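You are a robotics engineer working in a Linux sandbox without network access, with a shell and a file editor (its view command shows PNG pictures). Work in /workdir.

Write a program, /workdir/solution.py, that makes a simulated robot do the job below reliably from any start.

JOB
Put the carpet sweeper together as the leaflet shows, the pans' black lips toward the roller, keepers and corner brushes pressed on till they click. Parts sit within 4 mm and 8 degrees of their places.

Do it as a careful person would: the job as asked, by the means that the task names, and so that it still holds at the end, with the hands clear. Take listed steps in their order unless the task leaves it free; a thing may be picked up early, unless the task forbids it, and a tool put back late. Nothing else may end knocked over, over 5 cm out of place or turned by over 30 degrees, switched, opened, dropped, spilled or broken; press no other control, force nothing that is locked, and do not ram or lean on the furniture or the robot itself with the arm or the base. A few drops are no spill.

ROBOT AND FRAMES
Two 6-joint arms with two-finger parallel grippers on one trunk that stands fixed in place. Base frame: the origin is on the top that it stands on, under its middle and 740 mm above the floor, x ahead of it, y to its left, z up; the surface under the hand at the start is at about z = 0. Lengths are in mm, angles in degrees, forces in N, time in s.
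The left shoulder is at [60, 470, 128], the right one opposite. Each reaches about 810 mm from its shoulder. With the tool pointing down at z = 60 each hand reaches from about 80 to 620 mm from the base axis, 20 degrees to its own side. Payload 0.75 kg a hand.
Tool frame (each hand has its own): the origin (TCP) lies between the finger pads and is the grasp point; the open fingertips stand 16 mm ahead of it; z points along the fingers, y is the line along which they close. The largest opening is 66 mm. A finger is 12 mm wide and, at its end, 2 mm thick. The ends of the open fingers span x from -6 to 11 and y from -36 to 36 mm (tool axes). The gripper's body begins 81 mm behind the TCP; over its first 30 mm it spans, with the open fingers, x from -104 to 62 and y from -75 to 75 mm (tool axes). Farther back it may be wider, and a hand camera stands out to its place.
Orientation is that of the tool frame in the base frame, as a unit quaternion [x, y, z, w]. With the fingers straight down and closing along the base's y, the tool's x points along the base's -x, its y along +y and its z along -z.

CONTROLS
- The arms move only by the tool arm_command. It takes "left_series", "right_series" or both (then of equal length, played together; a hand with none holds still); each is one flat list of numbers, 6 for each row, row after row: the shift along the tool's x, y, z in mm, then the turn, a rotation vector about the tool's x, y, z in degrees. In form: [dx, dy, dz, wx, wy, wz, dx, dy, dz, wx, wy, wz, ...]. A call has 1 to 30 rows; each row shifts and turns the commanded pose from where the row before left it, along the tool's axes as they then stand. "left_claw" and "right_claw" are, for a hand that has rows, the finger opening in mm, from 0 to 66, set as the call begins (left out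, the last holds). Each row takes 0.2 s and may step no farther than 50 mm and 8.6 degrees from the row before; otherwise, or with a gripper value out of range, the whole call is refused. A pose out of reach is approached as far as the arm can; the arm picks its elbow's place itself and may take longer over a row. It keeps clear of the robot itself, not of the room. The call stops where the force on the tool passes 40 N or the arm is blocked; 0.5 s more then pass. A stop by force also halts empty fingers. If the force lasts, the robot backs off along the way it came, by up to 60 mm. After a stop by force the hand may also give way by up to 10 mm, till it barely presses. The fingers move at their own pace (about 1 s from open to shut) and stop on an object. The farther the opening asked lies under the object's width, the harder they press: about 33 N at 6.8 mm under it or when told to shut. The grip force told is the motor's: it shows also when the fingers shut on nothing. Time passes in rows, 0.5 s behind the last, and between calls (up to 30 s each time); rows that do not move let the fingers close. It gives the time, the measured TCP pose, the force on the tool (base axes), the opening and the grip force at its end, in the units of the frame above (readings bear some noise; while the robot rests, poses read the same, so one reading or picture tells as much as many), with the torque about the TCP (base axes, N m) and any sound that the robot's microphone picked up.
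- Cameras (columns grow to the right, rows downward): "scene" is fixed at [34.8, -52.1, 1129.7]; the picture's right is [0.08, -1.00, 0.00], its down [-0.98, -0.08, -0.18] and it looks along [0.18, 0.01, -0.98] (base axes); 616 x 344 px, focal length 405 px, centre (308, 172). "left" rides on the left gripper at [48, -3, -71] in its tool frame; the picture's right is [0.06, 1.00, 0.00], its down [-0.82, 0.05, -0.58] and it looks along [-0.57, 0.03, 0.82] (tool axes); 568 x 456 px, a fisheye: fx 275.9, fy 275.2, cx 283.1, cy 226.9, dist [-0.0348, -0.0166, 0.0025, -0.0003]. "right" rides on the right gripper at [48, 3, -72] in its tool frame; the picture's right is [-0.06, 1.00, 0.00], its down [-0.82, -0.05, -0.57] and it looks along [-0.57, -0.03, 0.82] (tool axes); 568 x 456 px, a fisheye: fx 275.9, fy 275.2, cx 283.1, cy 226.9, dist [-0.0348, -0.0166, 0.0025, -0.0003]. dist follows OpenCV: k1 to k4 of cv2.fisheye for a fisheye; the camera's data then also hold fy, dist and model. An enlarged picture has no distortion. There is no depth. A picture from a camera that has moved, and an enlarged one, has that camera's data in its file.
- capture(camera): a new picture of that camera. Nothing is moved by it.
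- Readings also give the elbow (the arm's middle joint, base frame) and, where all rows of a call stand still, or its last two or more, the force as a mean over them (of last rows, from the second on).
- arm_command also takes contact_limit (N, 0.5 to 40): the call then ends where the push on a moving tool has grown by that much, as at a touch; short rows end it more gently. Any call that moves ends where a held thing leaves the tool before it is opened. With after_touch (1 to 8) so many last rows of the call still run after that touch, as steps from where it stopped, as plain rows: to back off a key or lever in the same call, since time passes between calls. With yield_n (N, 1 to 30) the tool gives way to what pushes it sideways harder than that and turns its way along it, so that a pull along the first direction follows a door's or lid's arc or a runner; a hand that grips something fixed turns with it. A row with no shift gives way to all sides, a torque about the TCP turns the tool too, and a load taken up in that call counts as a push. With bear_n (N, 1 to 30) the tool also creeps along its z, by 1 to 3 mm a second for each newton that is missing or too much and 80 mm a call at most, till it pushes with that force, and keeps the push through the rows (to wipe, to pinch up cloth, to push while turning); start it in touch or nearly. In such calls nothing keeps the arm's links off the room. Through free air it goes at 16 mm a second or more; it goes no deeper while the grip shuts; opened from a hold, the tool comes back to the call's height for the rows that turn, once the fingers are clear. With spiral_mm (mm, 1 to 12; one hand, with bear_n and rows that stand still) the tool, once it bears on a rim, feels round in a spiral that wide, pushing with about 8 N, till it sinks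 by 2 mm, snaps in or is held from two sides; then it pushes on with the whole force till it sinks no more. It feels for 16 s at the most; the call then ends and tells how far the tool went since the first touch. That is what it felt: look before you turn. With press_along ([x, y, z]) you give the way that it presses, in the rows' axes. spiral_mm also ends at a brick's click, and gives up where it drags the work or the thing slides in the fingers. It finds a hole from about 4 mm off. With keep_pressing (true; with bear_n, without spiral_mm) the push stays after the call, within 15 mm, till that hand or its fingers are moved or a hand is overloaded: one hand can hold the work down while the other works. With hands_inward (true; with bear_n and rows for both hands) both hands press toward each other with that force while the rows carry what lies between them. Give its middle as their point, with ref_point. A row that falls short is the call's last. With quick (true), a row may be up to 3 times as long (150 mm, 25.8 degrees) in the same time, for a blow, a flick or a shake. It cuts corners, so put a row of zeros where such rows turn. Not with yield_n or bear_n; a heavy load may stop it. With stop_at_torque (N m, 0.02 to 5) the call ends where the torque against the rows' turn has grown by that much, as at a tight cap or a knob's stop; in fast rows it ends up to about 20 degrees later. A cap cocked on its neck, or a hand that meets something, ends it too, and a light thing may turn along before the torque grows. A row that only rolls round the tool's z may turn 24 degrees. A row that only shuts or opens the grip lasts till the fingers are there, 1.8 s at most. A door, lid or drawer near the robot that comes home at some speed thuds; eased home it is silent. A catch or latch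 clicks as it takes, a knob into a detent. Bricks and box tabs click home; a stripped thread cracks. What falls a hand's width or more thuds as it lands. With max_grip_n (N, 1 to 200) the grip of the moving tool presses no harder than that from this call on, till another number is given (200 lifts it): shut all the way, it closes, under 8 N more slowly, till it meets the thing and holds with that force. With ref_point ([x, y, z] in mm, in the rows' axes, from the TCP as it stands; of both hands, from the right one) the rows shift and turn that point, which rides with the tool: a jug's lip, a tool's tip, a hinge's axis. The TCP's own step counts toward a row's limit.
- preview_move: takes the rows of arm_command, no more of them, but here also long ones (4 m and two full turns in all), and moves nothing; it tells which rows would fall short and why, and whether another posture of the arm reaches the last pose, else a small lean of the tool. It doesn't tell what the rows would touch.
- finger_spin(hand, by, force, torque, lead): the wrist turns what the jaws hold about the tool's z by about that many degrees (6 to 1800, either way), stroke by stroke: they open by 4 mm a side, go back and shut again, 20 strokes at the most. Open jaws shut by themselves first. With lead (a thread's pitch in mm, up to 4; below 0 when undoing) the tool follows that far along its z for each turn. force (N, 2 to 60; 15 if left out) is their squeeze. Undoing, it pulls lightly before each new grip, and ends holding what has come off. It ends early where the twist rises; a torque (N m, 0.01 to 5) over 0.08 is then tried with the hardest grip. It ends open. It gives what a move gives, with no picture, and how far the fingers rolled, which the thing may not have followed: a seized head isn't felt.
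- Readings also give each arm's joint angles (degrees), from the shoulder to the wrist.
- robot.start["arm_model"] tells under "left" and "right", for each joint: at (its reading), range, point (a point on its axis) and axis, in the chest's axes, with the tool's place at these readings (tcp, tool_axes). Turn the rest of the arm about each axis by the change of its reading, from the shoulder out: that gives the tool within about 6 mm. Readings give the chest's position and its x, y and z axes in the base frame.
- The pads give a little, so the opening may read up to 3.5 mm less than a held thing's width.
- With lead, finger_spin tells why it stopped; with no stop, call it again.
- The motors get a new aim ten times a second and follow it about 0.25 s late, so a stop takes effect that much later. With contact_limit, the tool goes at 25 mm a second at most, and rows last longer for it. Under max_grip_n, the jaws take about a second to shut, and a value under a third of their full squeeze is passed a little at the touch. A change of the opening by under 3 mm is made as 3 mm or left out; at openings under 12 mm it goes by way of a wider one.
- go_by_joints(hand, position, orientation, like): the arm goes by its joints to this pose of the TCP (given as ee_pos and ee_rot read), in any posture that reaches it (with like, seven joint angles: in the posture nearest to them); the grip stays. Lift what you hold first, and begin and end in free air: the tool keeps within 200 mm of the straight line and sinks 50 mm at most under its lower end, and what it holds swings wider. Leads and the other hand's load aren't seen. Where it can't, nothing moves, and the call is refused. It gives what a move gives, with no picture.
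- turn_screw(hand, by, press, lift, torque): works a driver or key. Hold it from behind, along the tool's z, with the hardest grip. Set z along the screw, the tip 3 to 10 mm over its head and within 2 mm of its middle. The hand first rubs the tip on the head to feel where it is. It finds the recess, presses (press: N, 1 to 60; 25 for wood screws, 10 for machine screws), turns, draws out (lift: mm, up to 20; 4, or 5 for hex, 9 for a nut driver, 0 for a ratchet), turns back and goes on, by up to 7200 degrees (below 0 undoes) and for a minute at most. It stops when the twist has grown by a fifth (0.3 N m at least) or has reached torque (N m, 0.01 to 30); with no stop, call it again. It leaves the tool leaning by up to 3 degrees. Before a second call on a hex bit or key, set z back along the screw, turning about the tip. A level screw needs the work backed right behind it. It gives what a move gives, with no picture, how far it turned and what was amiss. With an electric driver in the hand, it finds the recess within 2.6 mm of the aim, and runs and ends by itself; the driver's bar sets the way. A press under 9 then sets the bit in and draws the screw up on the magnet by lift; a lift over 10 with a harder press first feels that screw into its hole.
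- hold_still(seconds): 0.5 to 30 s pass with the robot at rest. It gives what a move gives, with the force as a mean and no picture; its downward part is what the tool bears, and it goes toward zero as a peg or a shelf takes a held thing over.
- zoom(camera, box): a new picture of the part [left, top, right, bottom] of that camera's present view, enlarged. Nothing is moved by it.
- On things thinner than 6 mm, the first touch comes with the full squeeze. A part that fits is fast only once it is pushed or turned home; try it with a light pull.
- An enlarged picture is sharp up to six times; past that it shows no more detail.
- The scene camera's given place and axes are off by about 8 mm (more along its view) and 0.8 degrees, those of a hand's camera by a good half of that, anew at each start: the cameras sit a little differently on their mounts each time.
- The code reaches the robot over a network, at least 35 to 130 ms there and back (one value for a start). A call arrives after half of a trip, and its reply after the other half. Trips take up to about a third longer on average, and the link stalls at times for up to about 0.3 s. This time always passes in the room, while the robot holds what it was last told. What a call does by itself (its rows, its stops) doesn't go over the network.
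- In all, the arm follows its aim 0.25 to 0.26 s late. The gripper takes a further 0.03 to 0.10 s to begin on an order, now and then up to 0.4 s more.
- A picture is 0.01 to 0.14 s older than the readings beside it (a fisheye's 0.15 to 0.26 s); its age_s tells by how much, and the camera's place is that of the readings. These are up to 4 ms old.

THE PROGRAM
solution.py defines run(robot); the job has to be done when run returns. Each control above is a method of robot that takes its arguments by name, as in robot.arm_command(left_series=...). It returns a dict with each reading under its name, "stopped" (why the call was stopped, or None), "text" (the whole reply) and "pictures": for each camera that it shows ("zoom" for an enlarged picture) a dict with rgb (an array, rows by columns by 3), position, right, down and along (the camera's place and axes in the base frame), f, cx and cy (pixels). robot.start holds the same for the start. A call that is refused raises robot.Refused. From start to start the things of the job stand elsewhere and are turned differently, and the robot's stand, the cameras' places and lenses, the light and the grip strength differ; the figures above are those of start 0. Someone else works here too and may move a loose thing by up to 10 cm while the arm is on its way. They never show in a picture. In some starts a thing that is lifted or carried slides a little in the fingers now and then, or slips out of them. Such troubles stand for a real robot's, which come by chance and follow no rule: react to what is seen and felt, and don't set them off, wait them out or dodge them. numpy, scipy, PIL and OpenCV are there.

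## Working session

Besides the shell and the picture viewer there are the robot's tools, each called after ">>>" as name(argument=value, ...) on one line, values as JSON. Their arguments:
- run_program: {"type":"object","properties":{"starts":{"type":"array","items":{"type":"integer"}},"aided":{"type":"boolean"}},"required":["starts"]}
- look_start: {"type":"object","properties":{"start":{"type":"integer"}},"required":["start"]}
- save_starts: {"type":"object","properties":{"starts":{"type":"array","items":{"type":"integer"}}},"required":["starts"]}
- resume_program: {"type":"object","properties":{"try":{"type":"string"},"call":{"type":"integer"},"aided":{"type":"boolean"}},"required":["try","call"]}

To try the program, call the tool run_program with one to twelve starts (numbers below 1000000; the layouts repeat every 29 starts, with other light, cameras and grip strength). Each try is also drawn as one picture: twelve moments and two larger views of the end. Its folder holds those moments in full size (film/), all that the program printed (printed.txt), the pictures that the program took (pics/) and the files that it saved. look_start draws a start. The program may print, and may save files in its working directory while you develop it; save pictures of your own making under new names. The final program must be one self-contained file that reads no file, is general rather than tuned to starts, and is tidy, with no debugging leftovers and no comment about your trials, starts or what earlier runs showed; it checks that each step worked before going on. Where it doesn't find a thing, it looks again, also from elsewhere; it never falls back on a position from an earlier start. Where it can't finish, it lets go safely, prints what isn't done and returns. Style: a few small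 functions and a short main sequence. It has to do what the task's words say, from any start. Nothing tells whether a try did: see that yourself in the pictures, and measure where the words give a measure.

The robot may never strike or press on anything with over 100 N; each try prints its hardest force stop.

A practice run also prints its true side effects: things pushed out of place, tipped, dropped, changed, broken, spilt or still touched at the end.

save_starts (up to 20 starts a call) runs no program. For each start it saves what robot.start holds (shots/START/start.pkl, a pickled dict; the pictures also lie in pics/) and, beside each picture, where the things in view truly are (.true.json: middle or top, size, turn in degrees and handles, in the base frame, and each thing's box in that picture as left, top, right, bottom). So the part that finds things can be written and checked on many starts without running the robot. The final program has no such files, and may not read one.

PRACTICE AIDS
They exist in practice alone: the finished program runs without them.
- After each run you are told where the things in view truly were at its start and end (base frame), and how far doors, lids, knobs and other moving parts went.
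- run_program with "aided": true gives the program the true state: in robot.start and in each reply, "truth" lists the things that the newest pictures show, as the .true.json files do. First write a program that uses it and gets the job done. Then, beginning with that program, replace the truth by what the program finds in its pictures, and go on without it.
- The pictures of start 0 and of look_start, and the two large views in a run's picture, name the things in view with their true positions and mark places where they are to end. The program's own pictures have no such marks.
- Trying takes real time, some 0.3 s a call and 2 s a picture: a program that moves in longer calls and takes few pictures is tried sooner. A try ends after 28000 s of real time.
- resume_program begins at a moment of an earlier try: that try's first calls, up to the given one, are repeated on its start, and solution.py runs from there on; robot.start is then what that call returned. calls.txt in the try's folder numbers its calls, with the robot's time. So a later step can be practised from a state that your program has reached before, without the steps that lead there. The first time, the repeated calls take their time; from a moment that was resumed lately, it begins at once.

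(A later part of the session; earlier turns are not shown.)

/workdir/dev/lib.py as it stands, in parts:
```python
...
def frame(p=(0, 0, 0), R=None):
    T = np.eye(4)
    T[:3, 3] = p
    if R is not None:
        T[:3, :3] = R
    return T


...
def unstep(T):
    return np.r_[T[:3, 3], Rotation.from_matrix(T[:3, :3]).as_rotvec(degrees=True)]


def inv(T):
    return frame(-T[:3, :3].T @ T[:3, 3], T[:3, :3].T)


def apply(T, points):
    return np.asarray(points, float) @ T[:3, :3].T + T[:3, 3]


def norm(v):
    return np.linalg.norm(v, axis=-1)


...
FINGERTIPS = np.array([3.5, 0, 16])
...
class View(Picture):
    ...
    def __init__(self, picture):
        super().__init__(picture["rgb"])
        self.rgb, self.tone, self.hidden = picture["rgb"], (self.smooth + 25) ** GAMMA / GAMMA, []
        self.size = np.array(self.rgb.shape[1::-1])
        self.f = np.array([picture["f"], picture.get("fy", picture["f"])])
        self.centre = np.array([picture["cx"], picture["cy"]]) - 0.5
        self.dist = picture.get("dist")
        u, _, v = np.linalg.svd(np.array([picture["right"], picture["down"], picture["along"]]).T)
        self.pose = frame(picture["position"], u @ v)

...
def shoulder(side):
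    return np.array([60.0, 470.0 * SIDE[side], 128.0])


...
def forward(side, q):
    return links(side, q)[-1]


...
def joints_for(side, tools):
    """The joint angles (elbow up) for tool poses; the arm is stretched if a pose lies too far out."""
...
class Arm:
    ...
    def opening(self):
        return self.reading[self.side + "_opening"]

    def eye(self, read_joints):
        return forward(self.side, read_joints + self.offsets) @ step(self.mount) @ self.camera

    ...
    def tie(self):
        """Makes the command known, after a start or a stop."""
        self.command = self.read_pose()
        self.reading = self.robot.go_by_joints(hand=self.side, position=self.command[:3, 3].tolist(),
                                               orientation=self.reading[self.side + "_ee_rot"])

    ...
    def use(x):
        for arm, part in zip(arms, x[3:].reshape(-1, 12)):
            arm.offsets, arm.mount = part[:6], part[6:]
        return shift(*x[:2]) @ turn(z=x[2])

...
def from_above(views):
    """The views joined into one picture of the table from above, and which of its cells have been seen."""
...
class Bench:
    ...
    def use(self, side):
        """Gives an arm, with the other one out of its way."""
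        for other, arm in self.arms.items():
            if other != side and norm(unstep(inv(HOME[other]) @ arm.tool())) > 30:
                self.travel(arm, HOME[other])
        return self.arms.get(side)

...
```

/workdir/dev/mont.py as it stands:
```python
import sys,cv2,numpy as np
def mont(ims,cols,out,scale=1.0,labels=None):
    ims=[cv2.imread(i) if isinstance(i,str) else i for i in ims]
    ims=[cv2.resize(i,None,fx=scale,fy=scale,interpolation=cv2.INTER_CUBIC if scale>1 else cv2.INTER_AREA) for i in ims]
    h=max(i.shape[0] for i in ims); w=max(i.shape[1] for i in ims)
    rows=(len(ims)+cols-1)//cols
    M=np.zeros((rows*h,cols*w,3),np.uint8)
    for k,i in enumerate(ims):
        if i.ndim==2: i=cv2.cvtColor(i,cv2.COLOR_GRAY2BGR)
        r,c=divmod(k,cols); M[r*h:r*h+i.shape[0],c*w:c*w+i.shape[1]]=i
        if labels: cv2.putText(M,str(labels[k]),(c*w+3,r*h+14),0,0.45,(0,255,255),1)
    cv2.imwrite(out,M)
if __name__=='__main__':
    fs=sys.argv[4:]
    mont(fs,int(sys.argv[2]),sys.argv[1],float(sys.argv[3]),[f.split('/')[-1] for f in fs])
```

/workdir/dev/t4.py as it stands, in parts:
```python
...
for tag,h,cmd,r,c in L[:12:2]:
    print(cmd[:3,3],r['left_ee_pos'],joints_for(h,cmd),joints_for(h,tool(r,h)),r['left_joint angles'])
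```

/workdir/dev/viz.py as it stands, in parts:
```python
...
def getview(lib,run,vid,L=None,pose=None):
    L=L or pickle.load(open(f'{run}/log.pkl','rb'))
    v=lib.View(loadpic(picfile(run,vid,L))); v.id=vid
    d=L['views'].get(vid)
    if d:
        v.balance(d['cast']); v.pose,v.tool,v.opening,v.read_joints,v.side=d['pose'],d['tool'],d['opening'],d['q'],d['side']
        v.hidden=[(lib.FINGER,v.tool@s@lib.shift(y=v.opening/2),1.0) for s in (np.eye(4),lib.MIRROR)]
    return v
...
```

```bash
cd /workdir/runs; for s in 0 1 28; do echo == $s; grep -v '^    \|^  File' 019_start$s/out.txt | tail -14; done; echo == 7;  head -20 019_start7/out.txt; sed -n '/corner brush 0/,$p' 019_start7/out.txt | grep -v 'held\|housing 0\|^    '
```

```text
== 0
  down [-0.7 -1.1  0.9  0.3 -0.6 -0.6] [0.2, -0.1, 4.3]
  held 0.95 [ 0.2 -0.   0.1 -0.   0.   0.1] 6.9
  housing 0.97 [ 0.6  0.6  0.5  0.   0.1 -0. ]
  seat [-1.1 -0.1  0.5  0.2 -0.5 -0.4]
  open 13.9
  housing 0.93 [-0.3 -0.  -0.1  0.1 -0.1  0. ]
  left 0.97 [-1.1 -0.2 -0.1 -0.  -0.1 -0.4]
corner brush 0 179
 plan right 17 cost 0.3 0.3 0.0 to [ 443. -114.   50.   -0.   -0.   -0.]
  part 0.98 [-1.   1.8 -4.4 -0.   0.3 -0. ]
  part 0.44 [ 0.   0.1 -0.8  0.   0.  -0. ]
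  grip 0.0 25.8 [-0.4 -0.1 -0.7 -0.3  0.5  0.2]
Traceback (most recent call last):
lib.Setback: the fingers missed the corner brush
== 1
  down [0.7 2.3 0.5 0.  0.7 0.1] [0.0, 0.1, 5.1]
  held 0.89 [-0.1  0.  -0.1  0.1 -0.2 -0.1] 6.9
  housing 0.79 [ 0.2  0.7  0.2  0.1  0.1 -0.1]
  seat [0.1 0.5 0.1 0.2 0.4 0.1]
  open 13.9
  housing 0.89 [-0.3  0.2  0.   0.2 -0.   0.1]
  left 0.92 [-0.3  0.4 -0.   0.3  0.2  0.2]
pan 1 154
 plan right 6 cost 0.3 0.4 0.0 to [ 266.   14.   31.   -0.    0. -179.]
  part 0.98 [ 0.3  0.8  0.2 -0.1  0.1 -0.2]
  part 0.65 [-0. -0.  0. -0.  0. -0.]
  grip 0.0 25.8 [-0.3  0.2 -0.7 -0.1  0.5 -0.2]
Traceback (most recent call last):
lib.Setback: the fingers missed the pan
== 28
 plan right 18 cost 0.7 2.2 0.0 to [398.  41.  30.  -0.   0.  -4.]
  part 0.93 [-0.4  0.  -0.7 -0.1  0.1  0. ]
  part 0.93 [-0.  -0.   0.6 -0.1  0.1  0. ]
  grip 7.0 31.3 [ 0.1 -0.3  0.   0.1  0.5  0.1]
  held 0.77 [-0.5  0.6 -0.4  0.3  0.3  0.1] 7.0
  housing 0.88 [ 1.5 -0.8 -0.2 -0.  -0.1  0.2]
  held 0.76 [-0.4  0.   0.1 -0.   0.   0. ] 7.0
  housing 0.92 [-0.1 -0.4  0.5  0.  -0.  -0. ]
  hover [-0.1  0.1 42.9 -0.1 -0.1  0.2]
  down [-0.1  1.2 -0.4  0.2  0.1  0.1] [0.4, 0.4, 5.9]
  held 0.82 [-0.4 -0.2 -0.1 -0.2 -0.2 -0.1] 7.0
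  housing 0.49 [ 0.  -0.  -0.2  0.   0.2 -0.1]
Traceback (most recent call last):
lib.Setback: the housing is not where it was
== 7
cal [1.4 1.  0.7 0.7 1.3 0.8 0.9 1.2 1.  1.4 1.5 0.7 1.4 0.9]
roller 0 56
 plan left 5 cost 0.3 0.3 0.0 to [337.  31.  38.   0.   0.  -1.]
  part 0.82 [-1.9 -0.2  0.6 -0.1 -0.  -0.7]
  part 0.7 [-0.  -0.2  1.7  0.  -0.  -0.1]
  grip 41.0 21.6 [-0.1 -0.  -0.2 -0.   0.1 -0.1]
  held 0.71 [0.1 0.4 0.3 0.1 0.  0.1] 41.0
  housing 0.91 [ 0.1 -0.6 -0.2  0.  -0.1  0. ]
  held 0.69 [ 0.1 -1.4  0.1 -0.6 -0.  -0.4] 41.0
  housing 0.92 [-0.1  0.   0.4 -0.   0.2  0. ]
  hover [-0.9 -1.1 10.8  0.7 -1.   0.2]
  touch stopped in row 4 (left hand): the force on the tool changed by as much as was asked; the commanded pose now lies on the row's line, as far along as th
  down [-0.5 -2.3  7.2  0.5 -1.1  0.2] [-0.2, 1.4, 6.1]
  held 0.71 [ 0.   0.5  0.1 -0.5  0.   0. ] 40.8
  housing 0.91 [ 0.2 -1.1 -0.4  0.1 -0.1  0. ]
  seat [-1.1 -1.4  7.6  0.1 -1.   0.2]
  open 47.8
  housing 0.9 [ 0.3  0.2  0.2 -0.1  0.   0. ]
  left 0.85 [ 1.1  2.9  1.3 -0.8 -0.   0.2]
comb 0 85
corner brush 0 180
 plan right 6 cost 0.3 0.4 0.0 to [430. -81.  50.   0.  -0.  -0.]
  part 0.88 [-0.  -0.8 -5.1 -0.2 -0.2 -0. ]
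  part 0.71 [ 0.3 -0.3  3.7 -0.2 -0.1  0. ]
  grip 21.0 22.1 [ 0.4 -0.7 -0.5  0.2  1.  -0.1]
  hover [-0.2  0.2 13.7 -0.4  0.1 -0. ]
  down [-1.8  2.4  6.1  0.5  0.3  0. ] [-1.8, -1.0, 9.3]
  seat [ 0.   4.2  7.2 -0.   0.1 -0. ]
  open 27.8
  left 0.84 [ 0.2  0.1 -0.8 -0.1  0.2 -0. ]
  tips [ 1.3  1.8 -1.4  0.1  0.1 -0. ] [1.5, 0.6, 6.2] [ 0.03  0.17 -0.98]
  push 0.4 [-0.04 -0.29  0.63  0.12 -1.01 -0.31] [-2.4, -3.5, 15.9]
  push 0.7 [-0.05 -0.42  0.97  0.21 -1.81 -0.25] [-3.1, -5.3, 20.6]
  push 1 [-0.09 -0.5   1.26  0.44 -2.6  -0.33] [-4.2, -5.7, 26.4]
  pressed 0.86 [  92.3 -111.9   48.     0.1   -0.3  -45.1]
corner brush 1 217
 plan right 5 cost 0.3 0.3 4.6 to [148.  -0.  12.   0.   0. 120.]
  part 0.78 [ 0.7  0.7 -2.8 -0.1  0.2 -0. ]
  part 0.69 [-0.5 -0.1  1.  -0.  -0.  -0. ]
  grip 20.5 21.6 [-0.  -0.4 -0.2  0.4  0.   0.3]
  hover [-0.3 -0.1  2.  -0.2  0.2  0.1]
  down [-0.1  1.3 -0.9 -0.2  0.2  0.1] [0.3, 0.1, 9.5]
  seat [ 0.2  2.4 -1.3 -0.2  0.1 -0. ]
  open 28.5
  left 0.81 [ 0.3  2.4 -2.7 -0.9  0.2 -0. ]
corner brush 1 240
 plan left 5 cost 0.3 0.3 0.0 to [431. 142.  51.   0.  -0.  -0.]
  part 0.88 [ 0.1  2.6 -1.6  0.3 -0.1 -0. ]
  part 0.82 [ 0.  -0.8  2.6  0.2 -0.  -0. ]
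  grip 20.5 21.9 [-0.4  0.2 -0.3 -0.1  0.1  0.1]
  hover [-0.5 -0.1 14.2  0.1 -0.2  0.1]
  touch stopped in row 5 (left hand): the force on the tool changed by as much as was asked; the commanded pose now lies on the row's line, as far along as th
  down [ 1.6  0.   7.3  0.2 -0.6  0.1] [1.6, 1.2, 2.4]
  seat [-1.4  1.6  7.9  1.4 -0.8  0.1]
  open 28.5
  left 0.95 [ 0.   0.6  0.4  0.3 -0.3  0. ]
  tips [ 0.7  1.9 -1.2 -0.7  0.2  0.1] [-0.7, -0.5, 9.5] [-0.  0. -1.]
  HEARD snap
  push 0.4 [-0.1  -0.21  0.61  0.05 -0.82 -0.09] [-3.8, 3.0, 17.3]
  push 0.7 [-0.09 -0.63  1.36 -0.01 -1.79 -0.05] [-5.7, 5.4, 24.2]
  push 1 [-0.08 -0.78  1.67 -0.04 -2.27 -0.02] [-7.9, 8.1, 33.0]
  pressed 0.94 [ 92.3 111.   48.7   0.8  -0.4 105.1]
corner brush 2 275
 plan right 6 cost 0.3 0.3 0.0 to [244. -81.  48.  -0.   0.  -0.]
  part 0.76 [ 2.5  1.5 -4.  -0.2 -0.1  0. ]
  part 0.76 [-0.5  0.2  2.8 -0.1 -0.1  0. ]
  grip 20.8 21.7 [ 0.3  0.6  0.   0.5 -0.4  0.3]
  hover [-0.1 -0.2 13.2 -0.5 -0.8  0. ]
  touch stopped in row 5 (right hand): the force on the tool changed by as much as was asked; the commanded pose now lies on the row's line, as far along as t
  down [-2.7  0.6  4.7 -0.4 -0.1 -0.1] [-0.7, -0.6, 3.5]
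  seat [-2.9  2.2  6.5 -0.7 -1.  -0.1]
  open 27.5
  left 0.89 [ 0.5  1.1 -0.8  1.5 -0.9 -0. ]
  touch stopped in row 4 (right hand): the force on the tool changed by as much as was asked; the commanded pose now lies on the row's line, as far along as t
  tips [-0.7 -0.7 -1.6  0.   1.1 -0.1] [-0.3, 0.9, 5.9] [ 0. -0. -1.]
  HEARD snap
  push 0.4 [-0.03  0.01  0.24 -0.06 -0.47 -0.01] [-3.0, -5.2, 19.4]
  push 0.7 [ 0.02 -0.16  0.53 -0.16 -0.92  0.08] [-4.2, -9.3, 29.0]
Traceback (most recent call last):
  File "solution.py", line 21, in run
  File "/workdir/dev/lib.py", line 1149, in press_home
  File "/workdir/dev/lib.py", line 732, in press
  File "/workdir/dev/hooks.py", line 43, in lsd
  File "/workdir/dev/lib.py", line 669, in send
lib.Setback: stopped in row 3 (right hand): the force on the tool passed its limit at 44 N (the readings are from after the stop); the commanded pose is now the measured one
```

```bash
cd /workdir/dev; export OMP_NUM_THREADS=1 OPENBLAS_NUM_THREADS=1; cat > t22.py <<'E'
import pickle,sys,numpy as np
from lib import *
np.set_printoptions(precision=1,suppress=True,linewidth=200)
run,a,b=sys.argv[1],*map(int,sys.argv[2:4])
L=pickle.load(open(f"/workdir/runs/{run.replace('_','_start')}/log.pkl",'rb'))
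for c in L['calls']:
    r=c[3]
    if a<=c[0]<=b and 'time' in r:
        h='right' if r['right_ee_pos'][2]<r['left_ee_pos'][2] else 'left'
        T=frame(r[h+'_ee_pos'],Rotation.from_quat(r[h+'_ee_rot']).as_matrix()); T=forward(h,joints_for(h,T)+L['arms'][h][0])
        print(c[0],c[1][:3],h[0],{k:v for k,v in c[2].items() if k not in('position','orientation','press_along','hand')},r['time'],apply(T,FINGERTIPS),r[h+'_force'],r[h+'_opening'],r.get('heard') or '',(r['stopped'] or '')[:20])
E
python3 t22.py 019_7 198 217; python3 t22.py 019_7 258 275;python3 t22.py 019_7 298 316; python3 fits.py 019_7 195:217 255:275 295:316 -c 4 -s 0.85 -h 290; python3 - <<'E'
import pickle
L=pickle.load(open('/workdir/runs/019_start7/log.pkl','rb'))
for n in sorted(L['truth']):
    if n in (201,204,208,211,217,262,266,275,301,305,315): print(n,[(t['centre'],t['tilt']) for t in L['truth'][n] if 'corner' in t['name'] and t['centre'][2]>30])
print(sorted(L['truth'])[-40:])
E
```

```text
199 arm r {'contact_limit': 10} 316.4 [431.8 -77.4  57.2] [-1.8, -1.0, 9.3] 20.8  
201 arm r {'right_claw': 28.0} 317.6 [430.6 -78.6  48.6] [0.7, 0.5, 1.3] 27.8  
202 arm r {} 319.1 [429.6 -82.6  76.4] [-0.2, 0.0, -2.6] 27.8  
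203 arm r {'right_claw': 66.0} 320.4 [429.7 -82.8 133.6] [-0.4, -0.4, -2.2] 65.8  
205 arm r {'right_claw': 0.0} 323.0 [432.7 -76.3  70.5] [-2.2, -2.9, -1.0] 0.0  
206 arm r {} 324.3 [431.1 -75.6  66.8] [-1.4, -1.5, -1.1] 0.0  
207 arm r {} 325.9 [433.  -74.   67.2] [0.1, 0.7, -0.8] 0.0  
208 arm r {} 327.2 [431.4 -75.9  67.1] [-3.0, -2.9, 0.0] 0.0  
209 arm r {} 328.6 [432.9 -75.1  67.3] [0.4, -0.5, -0.6] 0.0  
210 arm r {'contact_limit': 10} 330.1 [434.  -74.3  63.4] [1.5, 0.6, 6.2] 0.0  
211 arm r {} 331.3 [434.8 -73.6  63.3] [-2.4, -3.5, 15.9] 0.0  
212 arm r {} 332.5 [435.8 -72.6  63. ] [-3.1, -5.3, 20.6] 0.0  
213 arm r {} 333.7 [436.8 -71.3  62.8] [-4.2, -5.7, 26.4] 0.0  
214 arm r {} 334.4 [434.4 -73.4  63.8] [-1.8, -1.2, 5.4] 0.0  
215 arm r {} 336.0 [432.8 -75.9 109.9] [0.8, -0.2, -1.8] 0.0  
216 arm r {'right_claw': 66.0} 337.2 [434.6 -72.2 141.7] [-3.2, -4.7, -1.1] 66.0  
258 arm l {} 406.3 [428.  139.5  60. ] [2.4, -1.5, -0.9] 20.5  
259 arm l {'contact_limit': 10} 408.2 [426.9 140.7  55.6] [-2.6, 1.9, -0.6] 20.5  stopped in row 5 (le
260 go_ l {} 409.0 [427.3 141.5  53.1] [1.6, 1.2, 2.4] 20.5  
262 arm l {'left_claw': 28.0} 410.1 [425.7 142.9  50.3] [-0.1, -0.5, 1.3] 28.5  
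263 arm l {} 411.5 [425.2 143.4  79.3] [0.4, 0.3, -1.7] 28.5  
264 arm l {'left_claw': 66.0} 412.7 [435.7 146.  133.2] [-4.5, 3.2, -1.2] 66.0  
266 arm l {'left_claw': 0.0} 415.2 [428.8 142.7  66.7] [-0.1, 0.7, -1.5] 0.0  
267 arm l {} 416.6 [429.3 141.1  67. ] [0.0, -0.5, -0.5] 0.0  
268 arm l {'contact_limit': 10} 418.2 [430.2 139.6  61.1] [-0.7, -0.5, 9.5] 0.0  
269 arm l {} 419.4 [429.9 139.   59.8] [-3.8, 3.0, 17.3] 0.0 snap 
270 arm l {} 420.6 [430.  138.8  59.8] [-5.7, 5.4, 24.2] 0.0  
271 arm l {} 421.7 [430.3 138.5  59.6] [-7.9, 8.1, 33.0] 0.0  
272 arm l {} 422.5 [430.2 140.1  60.4] [-1.3, 0.8, 4.0] 0.0  
273 arm l {} 424.1 [427.9 142.5 111.7] [-0.4, 0.4, -1.3] 0.0  
274 arm l {'left_claw': 66.0} 425.3 [436.7 144.2 140.5] [-4.7, 3.3, -0.5] 66.0  
298 arm r {} 466.8 [246.3 -79.6  63.3] [-0.9, -1.5, -0.8] 20.5  
299 arm r {} 468.2 [245.5 -79.6  63.4] [-0.8, -2.3, -1.6] 20.5  
300 arm r {'contact_limit': 10} 470.1 [245.9 -76.4  56.2] [-1.4, -1.9, -0.9] 20.5  stopped in row 5 (ri
301 go_ r {} 470.9 [245.6 -76.9  54.9] [-0.7, -0.6, 3.5] 20.5  
303 arm r {'right_claw': 28.0} 472.0 [244.8 -78.1  52.1] [0.0, -0.1, 0.8] 27.5  
304 arm r {} 473.6 [246.1 -83.4  83.2] [-0.6, -0.2, -1.8] 27.5  
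305 arm r {'right_claw': 66.0} 474.8 [248.2 -83.3 139. ] [-0.1, 0.6, -1.9] 65.5  
307 arm r {'right_claw': 0.0} 477.5 [247.1 -81.8  68.6] [-0.1, -0.4, -0.1] 0.0  
308 arm r {} 478.9 [246.3 -79.1  68.5] [1.0, 1.7, 0.1] 0.0  
309 arm r {} 480.3 [245.6 -80.1  68.6] [0.9, 2.7, -0.3] 0.0  
310 arm r {'contact_limit': 10} 482.1 [244.9 -80.9  62.7] [-0.4, -1.9, 1.5] 0.0  stopped in row 4 (ri
311 go_ r {} 482.9 [244.9 -80.9  62.6] [-0.3, 0.9, 5.9] 0.0  
312 arm r {} 484.1 [245.5 -80.7  61.4] [-3.0, -5.2, 19.4] 0.0 snap 
313 arm r {} 485.2 [245.6 -80.6  61.3] [-4.2, -9.3, 29.0] 0.0  
314 arm r {} 486.3 [246.7 -80.5  62. ] [-0.5, -0.2, 0.4] 0.0  stopped in row 3 (ri
315 go_ r {} 487.1 [246.4 -80.7  61.8] [0.3, -0.2, 6.1] 0.0  
201 [([431.0, -80.0, 51.0], 0)]
204 [([431.0, -80.0, 51.0], 0)]
208 [([431.0, -80.0, 51.0], 0)]
211 [([431.0, -80.0, 51.0], 6)]
217 [([431.0, -81.0, 51.0], 0)]
262 [([431.0, 141.0, 51.0], 0), ([431.0, -81.0, 51.0], 0)]
266 [([431.0, 141.0, 51.0], 0), ([431.0, -81.0, 51.0], 0)]
275 [([431.0, 141.0, 50.0], 0), ([431.0, -81.0, 51.0], 0)]
301 [([431.0, 141.0, 50.0], 0), ([247.0, -78.0, 56.0], 9), ([431.0, -81.0, 51.0], 0)]
305 [([431.0, 141.0, 50.0], 0), ([246.0, -80.0, 51.0], 0), ([431.0, -81.0, 51.0], 0)]
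315 [([431.0, 141.0, 50.0], 0), ([246.0, -80.0, 50.0], 0), ([431.0, -81.0, 51.0], 0)]
[276, 277, 278, 279, 280, 281, 282, 283, 284, 285, 286, 287, 288, 289, 290, 291, 292, 293, 294, 295, 296, 297, 298, 299, 300, 301, 302, 303, 304, 305, 306, 307, 308, 309, 310, 311, 312, 313, 314, 315]
```

View /workdir/out/a.png

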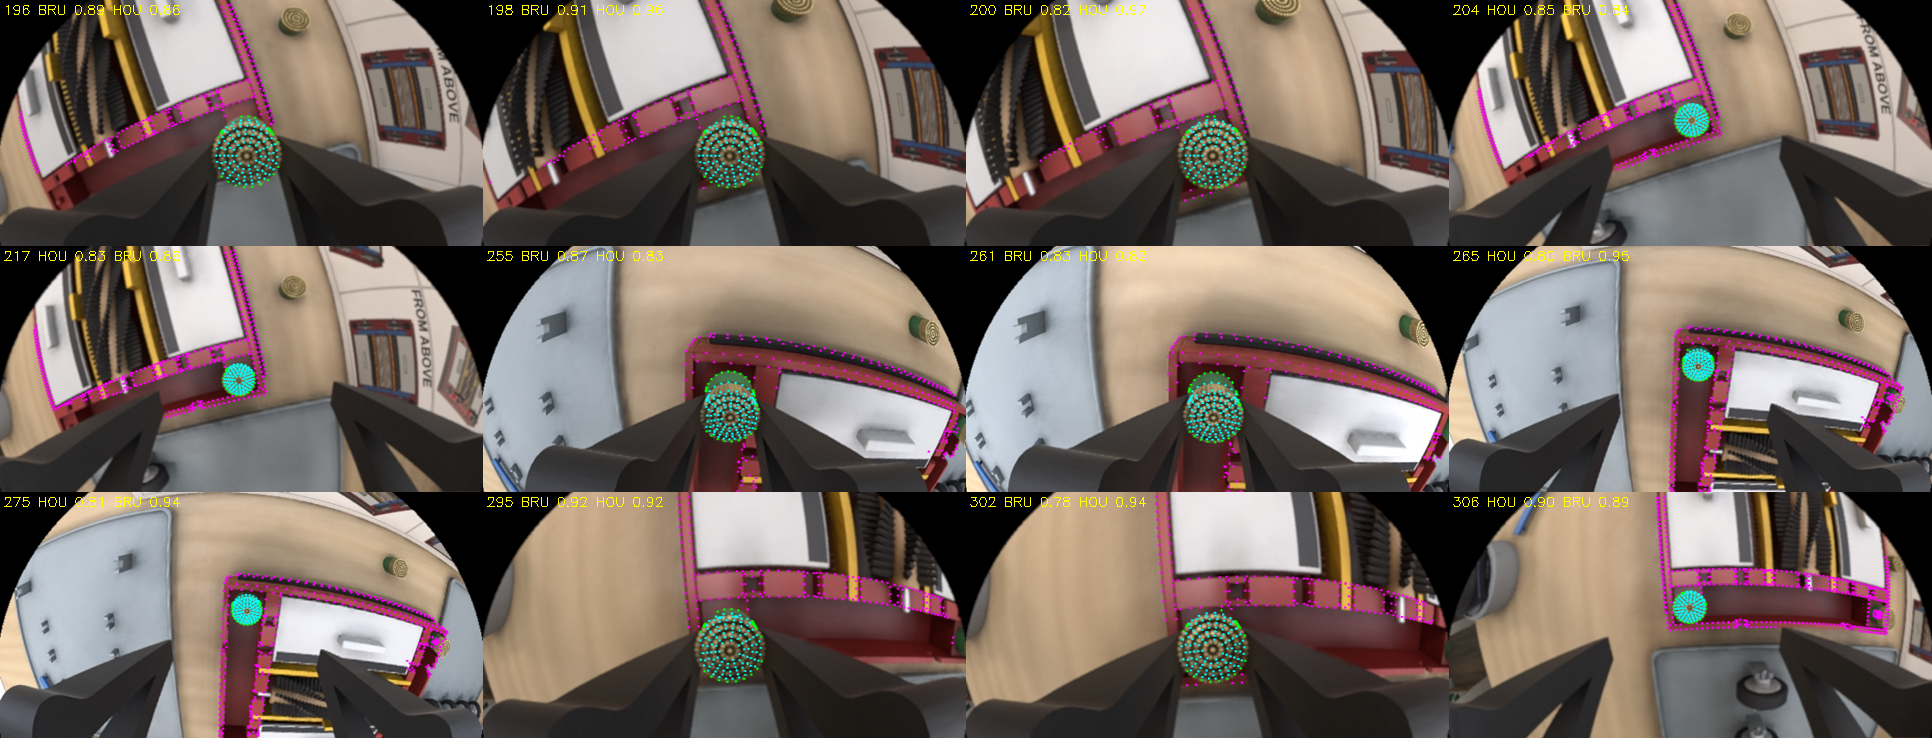

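```bash
cd /workdir/dev; export OMP_NUM_THREADS=1 OPENBLAS_NUM_THREADS=1; cat > t23.py <<'E'
import pickle,sys,numpy as np
from lib import *
import matplotlib; matplotlib.use('Agg'); import matplotlib.pyplot as plt
np.set_printoptions(precision=3,suppress=True,linewidth=200)
def jac(side,q):
    T=forward(side,q); J=[]
    for j in range(6):
        U=forward(side,q+.01*np.eye(6)[j]); J.append(np.r_[(U[:3,3]-T[:3,3])/1000,np.radians(unstep(U@inv(T))[3:])]/np.radians(.01))
    return np.array(J)
fig,ax=plt.subplots(2,6,figsize=(20,8))
for s in (0,1,7,28):
    L=pickle.load(open(f'/workdir/runs/019_start{s}/log.pkl','rb')); D=[];Tq=[];O=[]
    for n,side,cmd,rd,F,T in L['cmd']:
        q=joints_for(side,rd); D.append(joints_for(side,cmd)-q); Tq.append(-jac(side,q)@np.r_[F,T]); O.append(norm(rd[:2,3]-shoulder(side)[:2]))
    D,Tq,O=map(np.array,(D,Tq,O))
    for j in range(6):
        ax[0,j].plot(D[:,j],Tq[:,j],'.',ms=3,label=str(s)); ax[1,j].plot(O,D[:,j],'.',ms=3); ax[1,j].set_ylim(-2.5,2.5); ax[0,j].grid(True); ax[1,j].grid(True)
    for j in range(6):
        A=np.c_[D[:,j],O/1000,np.ones(len(O))]; c=least_squares(lambda c:A@c-Tq[:,j],np.zeros(3),loss='soft_l1',f_scale=.1).x; print(s,j,c,np.std(A@c-Tq[:,j]).round(2))
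ax[0,0].legend(); plt.tight_layout(); plt.savefig('/workdir/out/a.png',dpi=90)
E
python3 t23.py
```

```text
Traceback (most recent call last):
  File "/workdir/dev/t23.py", line 3, in <module>
    import matplotlib; matplotlib.use('Agg'); import matplotlib.pyplot as plt
    ^^^^^^^^^^^^^^^^^
ModuleNotFoundError: No module named 'matplotlib'
```

View /workdir/out/a.png

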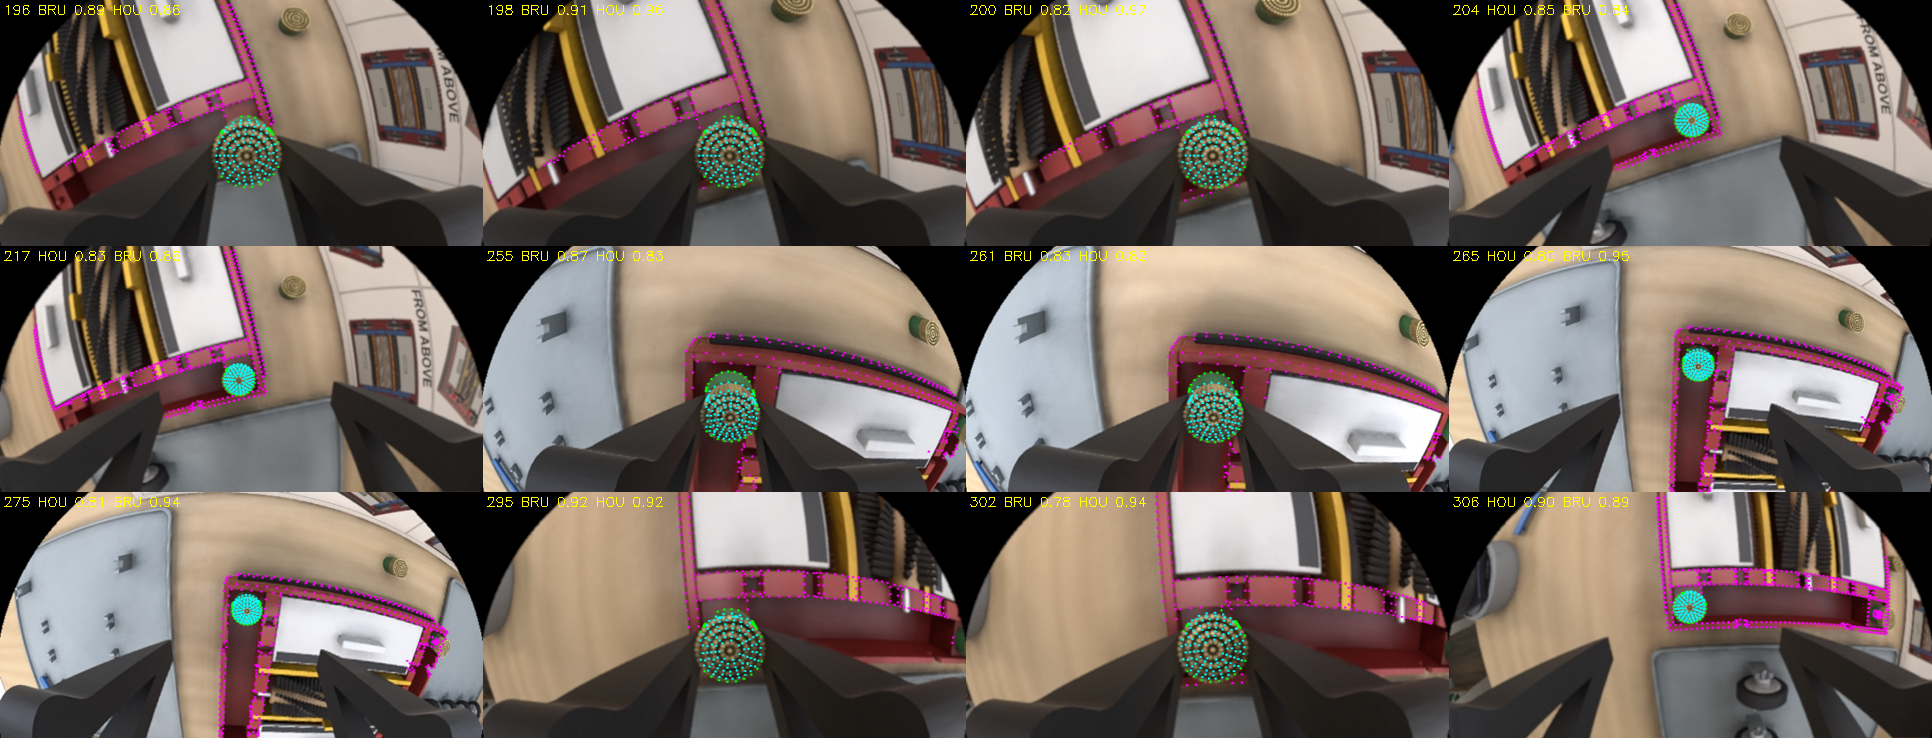

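```bash
cd /workdir/dev; export OMP_NUM_THREADS=1 OPENBLAS_NUM_THREADS=1; sed -i '/matplotlib/d; /^fig/d; /^ax/d; s/^        ax\[0,j\].*/        pass/' t23.py; cat >> t23.py <<'E'
    if s==7:
        for i,(n,*_) in enumerate(L['cmd']):
            if n in (209,210,211,212,213,267,268,269,270,271,309,312,313): print(n,D[i],Tq[i])
E
python3 t23.py
```

```text
0 0 [ 0.105  0.209 -0.082] 0.28
0 1 [0.692 0.221 0.461] 0.71
0 2 [ 1.05  -1.108  0.792] 0.62
0 3 [ 0.069  0.078 -0.033] 0.11
0 4 [-0.063 -0.138  0.038] 0.44
0 5 [ 0.077 -0.017  0.015] 0.03
1 0 [ 0.086 -0.185  0.109] 0.26
1 1 [0.703 0.943 0.173] 0.78
1 2 [ 1.214 -0.704  0.873] 0.75
1 3 [ 0.063 -0.068  0.052] 0.12
1 4 [ 0.146 -0.519  0.349] 0.5
1 5 [ 0.069 -0.007  0.009] 0.03
7 0 [ 0.303 -0.199  0.068] 0.24
7 1 [0.994 1.933 0.026] 1.83
7 2 [1.356 0.291 0.507] 0.84
7 3 [ 0.01  -0.112  0.042] 0.12
7 4 [ 0.601 -0.415  0.173] 0.44
7 5 [ 0.074 -0.021  0.008] 0.04
209 [ 0.042 -1.431 -0.283  0.155 -0.137  0.003] [ 0.292 -0.284 -0.166  0.141  0.014  0.054]
210 [ 0.055 -0.308  0.192  0.161 -0.106  0.012] [ 0.371  3.361  2.33   0.024  0.421 -0.009]
211 [ 0.092  0.509  0.615  0.119 -0.659  0.122] [ 0.395  8.24   3.894 -0.128 -0.462 -0.031]
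212 [ 0.106  1.059  1.004  0.092 -1.01  -0.091] [ 0.738 10.627  4.891 -0.078 -0.708  0.014]
213 [ 0.143  1.597  1.403 -0.075 -1.352 -0.162] [ 0.448 13.706  6.488 -0.325 -0.726  0.012]
267 [ 0.014 -1.225 -0.44  -0.057 -0.041  0.019] [ 0.173 -0.281 -0.104  0.063  0.016  0.011]
268 [ 0.005 -0.229  0.218 -0.017 -0.295  0.004] [ 0.395  4.537  2.576  0.211 -0.158  0.024]
269 [ 0.101  0.551  0.618 -0.08  -1.062  0.146] [ 0.15   8.073  3.484  0.148 -1.12   0.016]
270 [ 0.091  1.44   0.575 -0.035 -1.261  0.139] [-0.118 11.238  4.598  0.047 -1.728  0.038]
271 [ 0.083  2.083  0.935 -0.018 -1.941  0.153] [-0.388 15.336  6.16   0.004 -2.401  0.051]
309 [-0.013 -1.067 -0.483  0.091  0.062  0.014] [-0.176  0.022  0.822 -0.076  0.588  0.02 ]
312 [ 0.026  0.747  0.661  0.074 -1.187 -0.023] [-0.218  7.824  3.347 -0.065 -1.28   0.029]
313 [-0.022  1.527  1.005  0.183 -1.977 -0.13 ] [ 0.104 11.518  4.512  0.069 -2.241  0.008]
28 0 [ 0.218  0.163 -0.034] 0.28
28 1 [ 0.368 -1.13   0.571] 0.72
28 2 [ 1.964 -0.652  1.36 ] 0.49
28 3 [ 0.023  0.076 -0.008] 0.12
28 4 [ 0.175 -1.307  0.553] 0.48
28 5 [ 0.073 -0.008 -0.004] 0.03
```

```bash
cd /workdir/dev; export OMP_NUM_THREADS=1 OPENBLAS_NUM_THREADS=1; cat t18.py; cat > t24.py <<'E'
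import lib,glob,sys
from lib import *
from viz import *
run='/workdir/runs/019_start7'; L=pickle.load(open(run+'/log.pkl','rb'))
ids=[v for v in L['views'] if 34<int(v.split('_')[0])<=56][-10:]; print(ids)
vs=[getview(lib,run,i,L) for i in ids]
mont([v.rgb[...,::-1] for v in vs],5,'/workdir/out/a.png',.68,ids)
top,seen=from_above(vs); cv2.imwrite('/workdir/out/b.png',cv2.resize(top.smooth[::-1,::-1,::-1],None,fx=2,fy=2))
E
python3 t24.py
```

```text
import lib
from lib import *
from viz import *
import glob,time,sys
lib.DEBUG=0
ims=[]
for run in sorted(glob.glob('../runs/015*'))[1:]:
    L=pickle.load(open(run+'/log.pkl','rb')); V=[getview(lib,run,vid,L) for vid in list(L['views'])[14:]]
    top,seen=from_above(V); others=[(HOUSING,L['H'],1)]
    for k in KINDS:
        for p in patches(k,top):
            t=time.time(); T,q=recognise(k,p,V,others); print(k.name,p[:2,3].round(),unstep(T).round(),round(q,2),round(time.time()-t,1))
    for cs in (('olive','yellow','blue'),('white','dark','wood')): ims.append((np.dstack([top.colour(c) for c in cs])*255).astype(np.uint8)[::-1,::-1].copy())
mont(ims,2,'../out/a.png',1.1)
['037_left', '039_left', '041_left', '043_left', '045_left', '048_right', '050_right', '052_right', '054_right', '056_right'][ WARN:0@1.679] global loadsave.cpp:1063 imwrite_ Unsupported depth image for selected encoder is fallbacked to CV_8U.
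```

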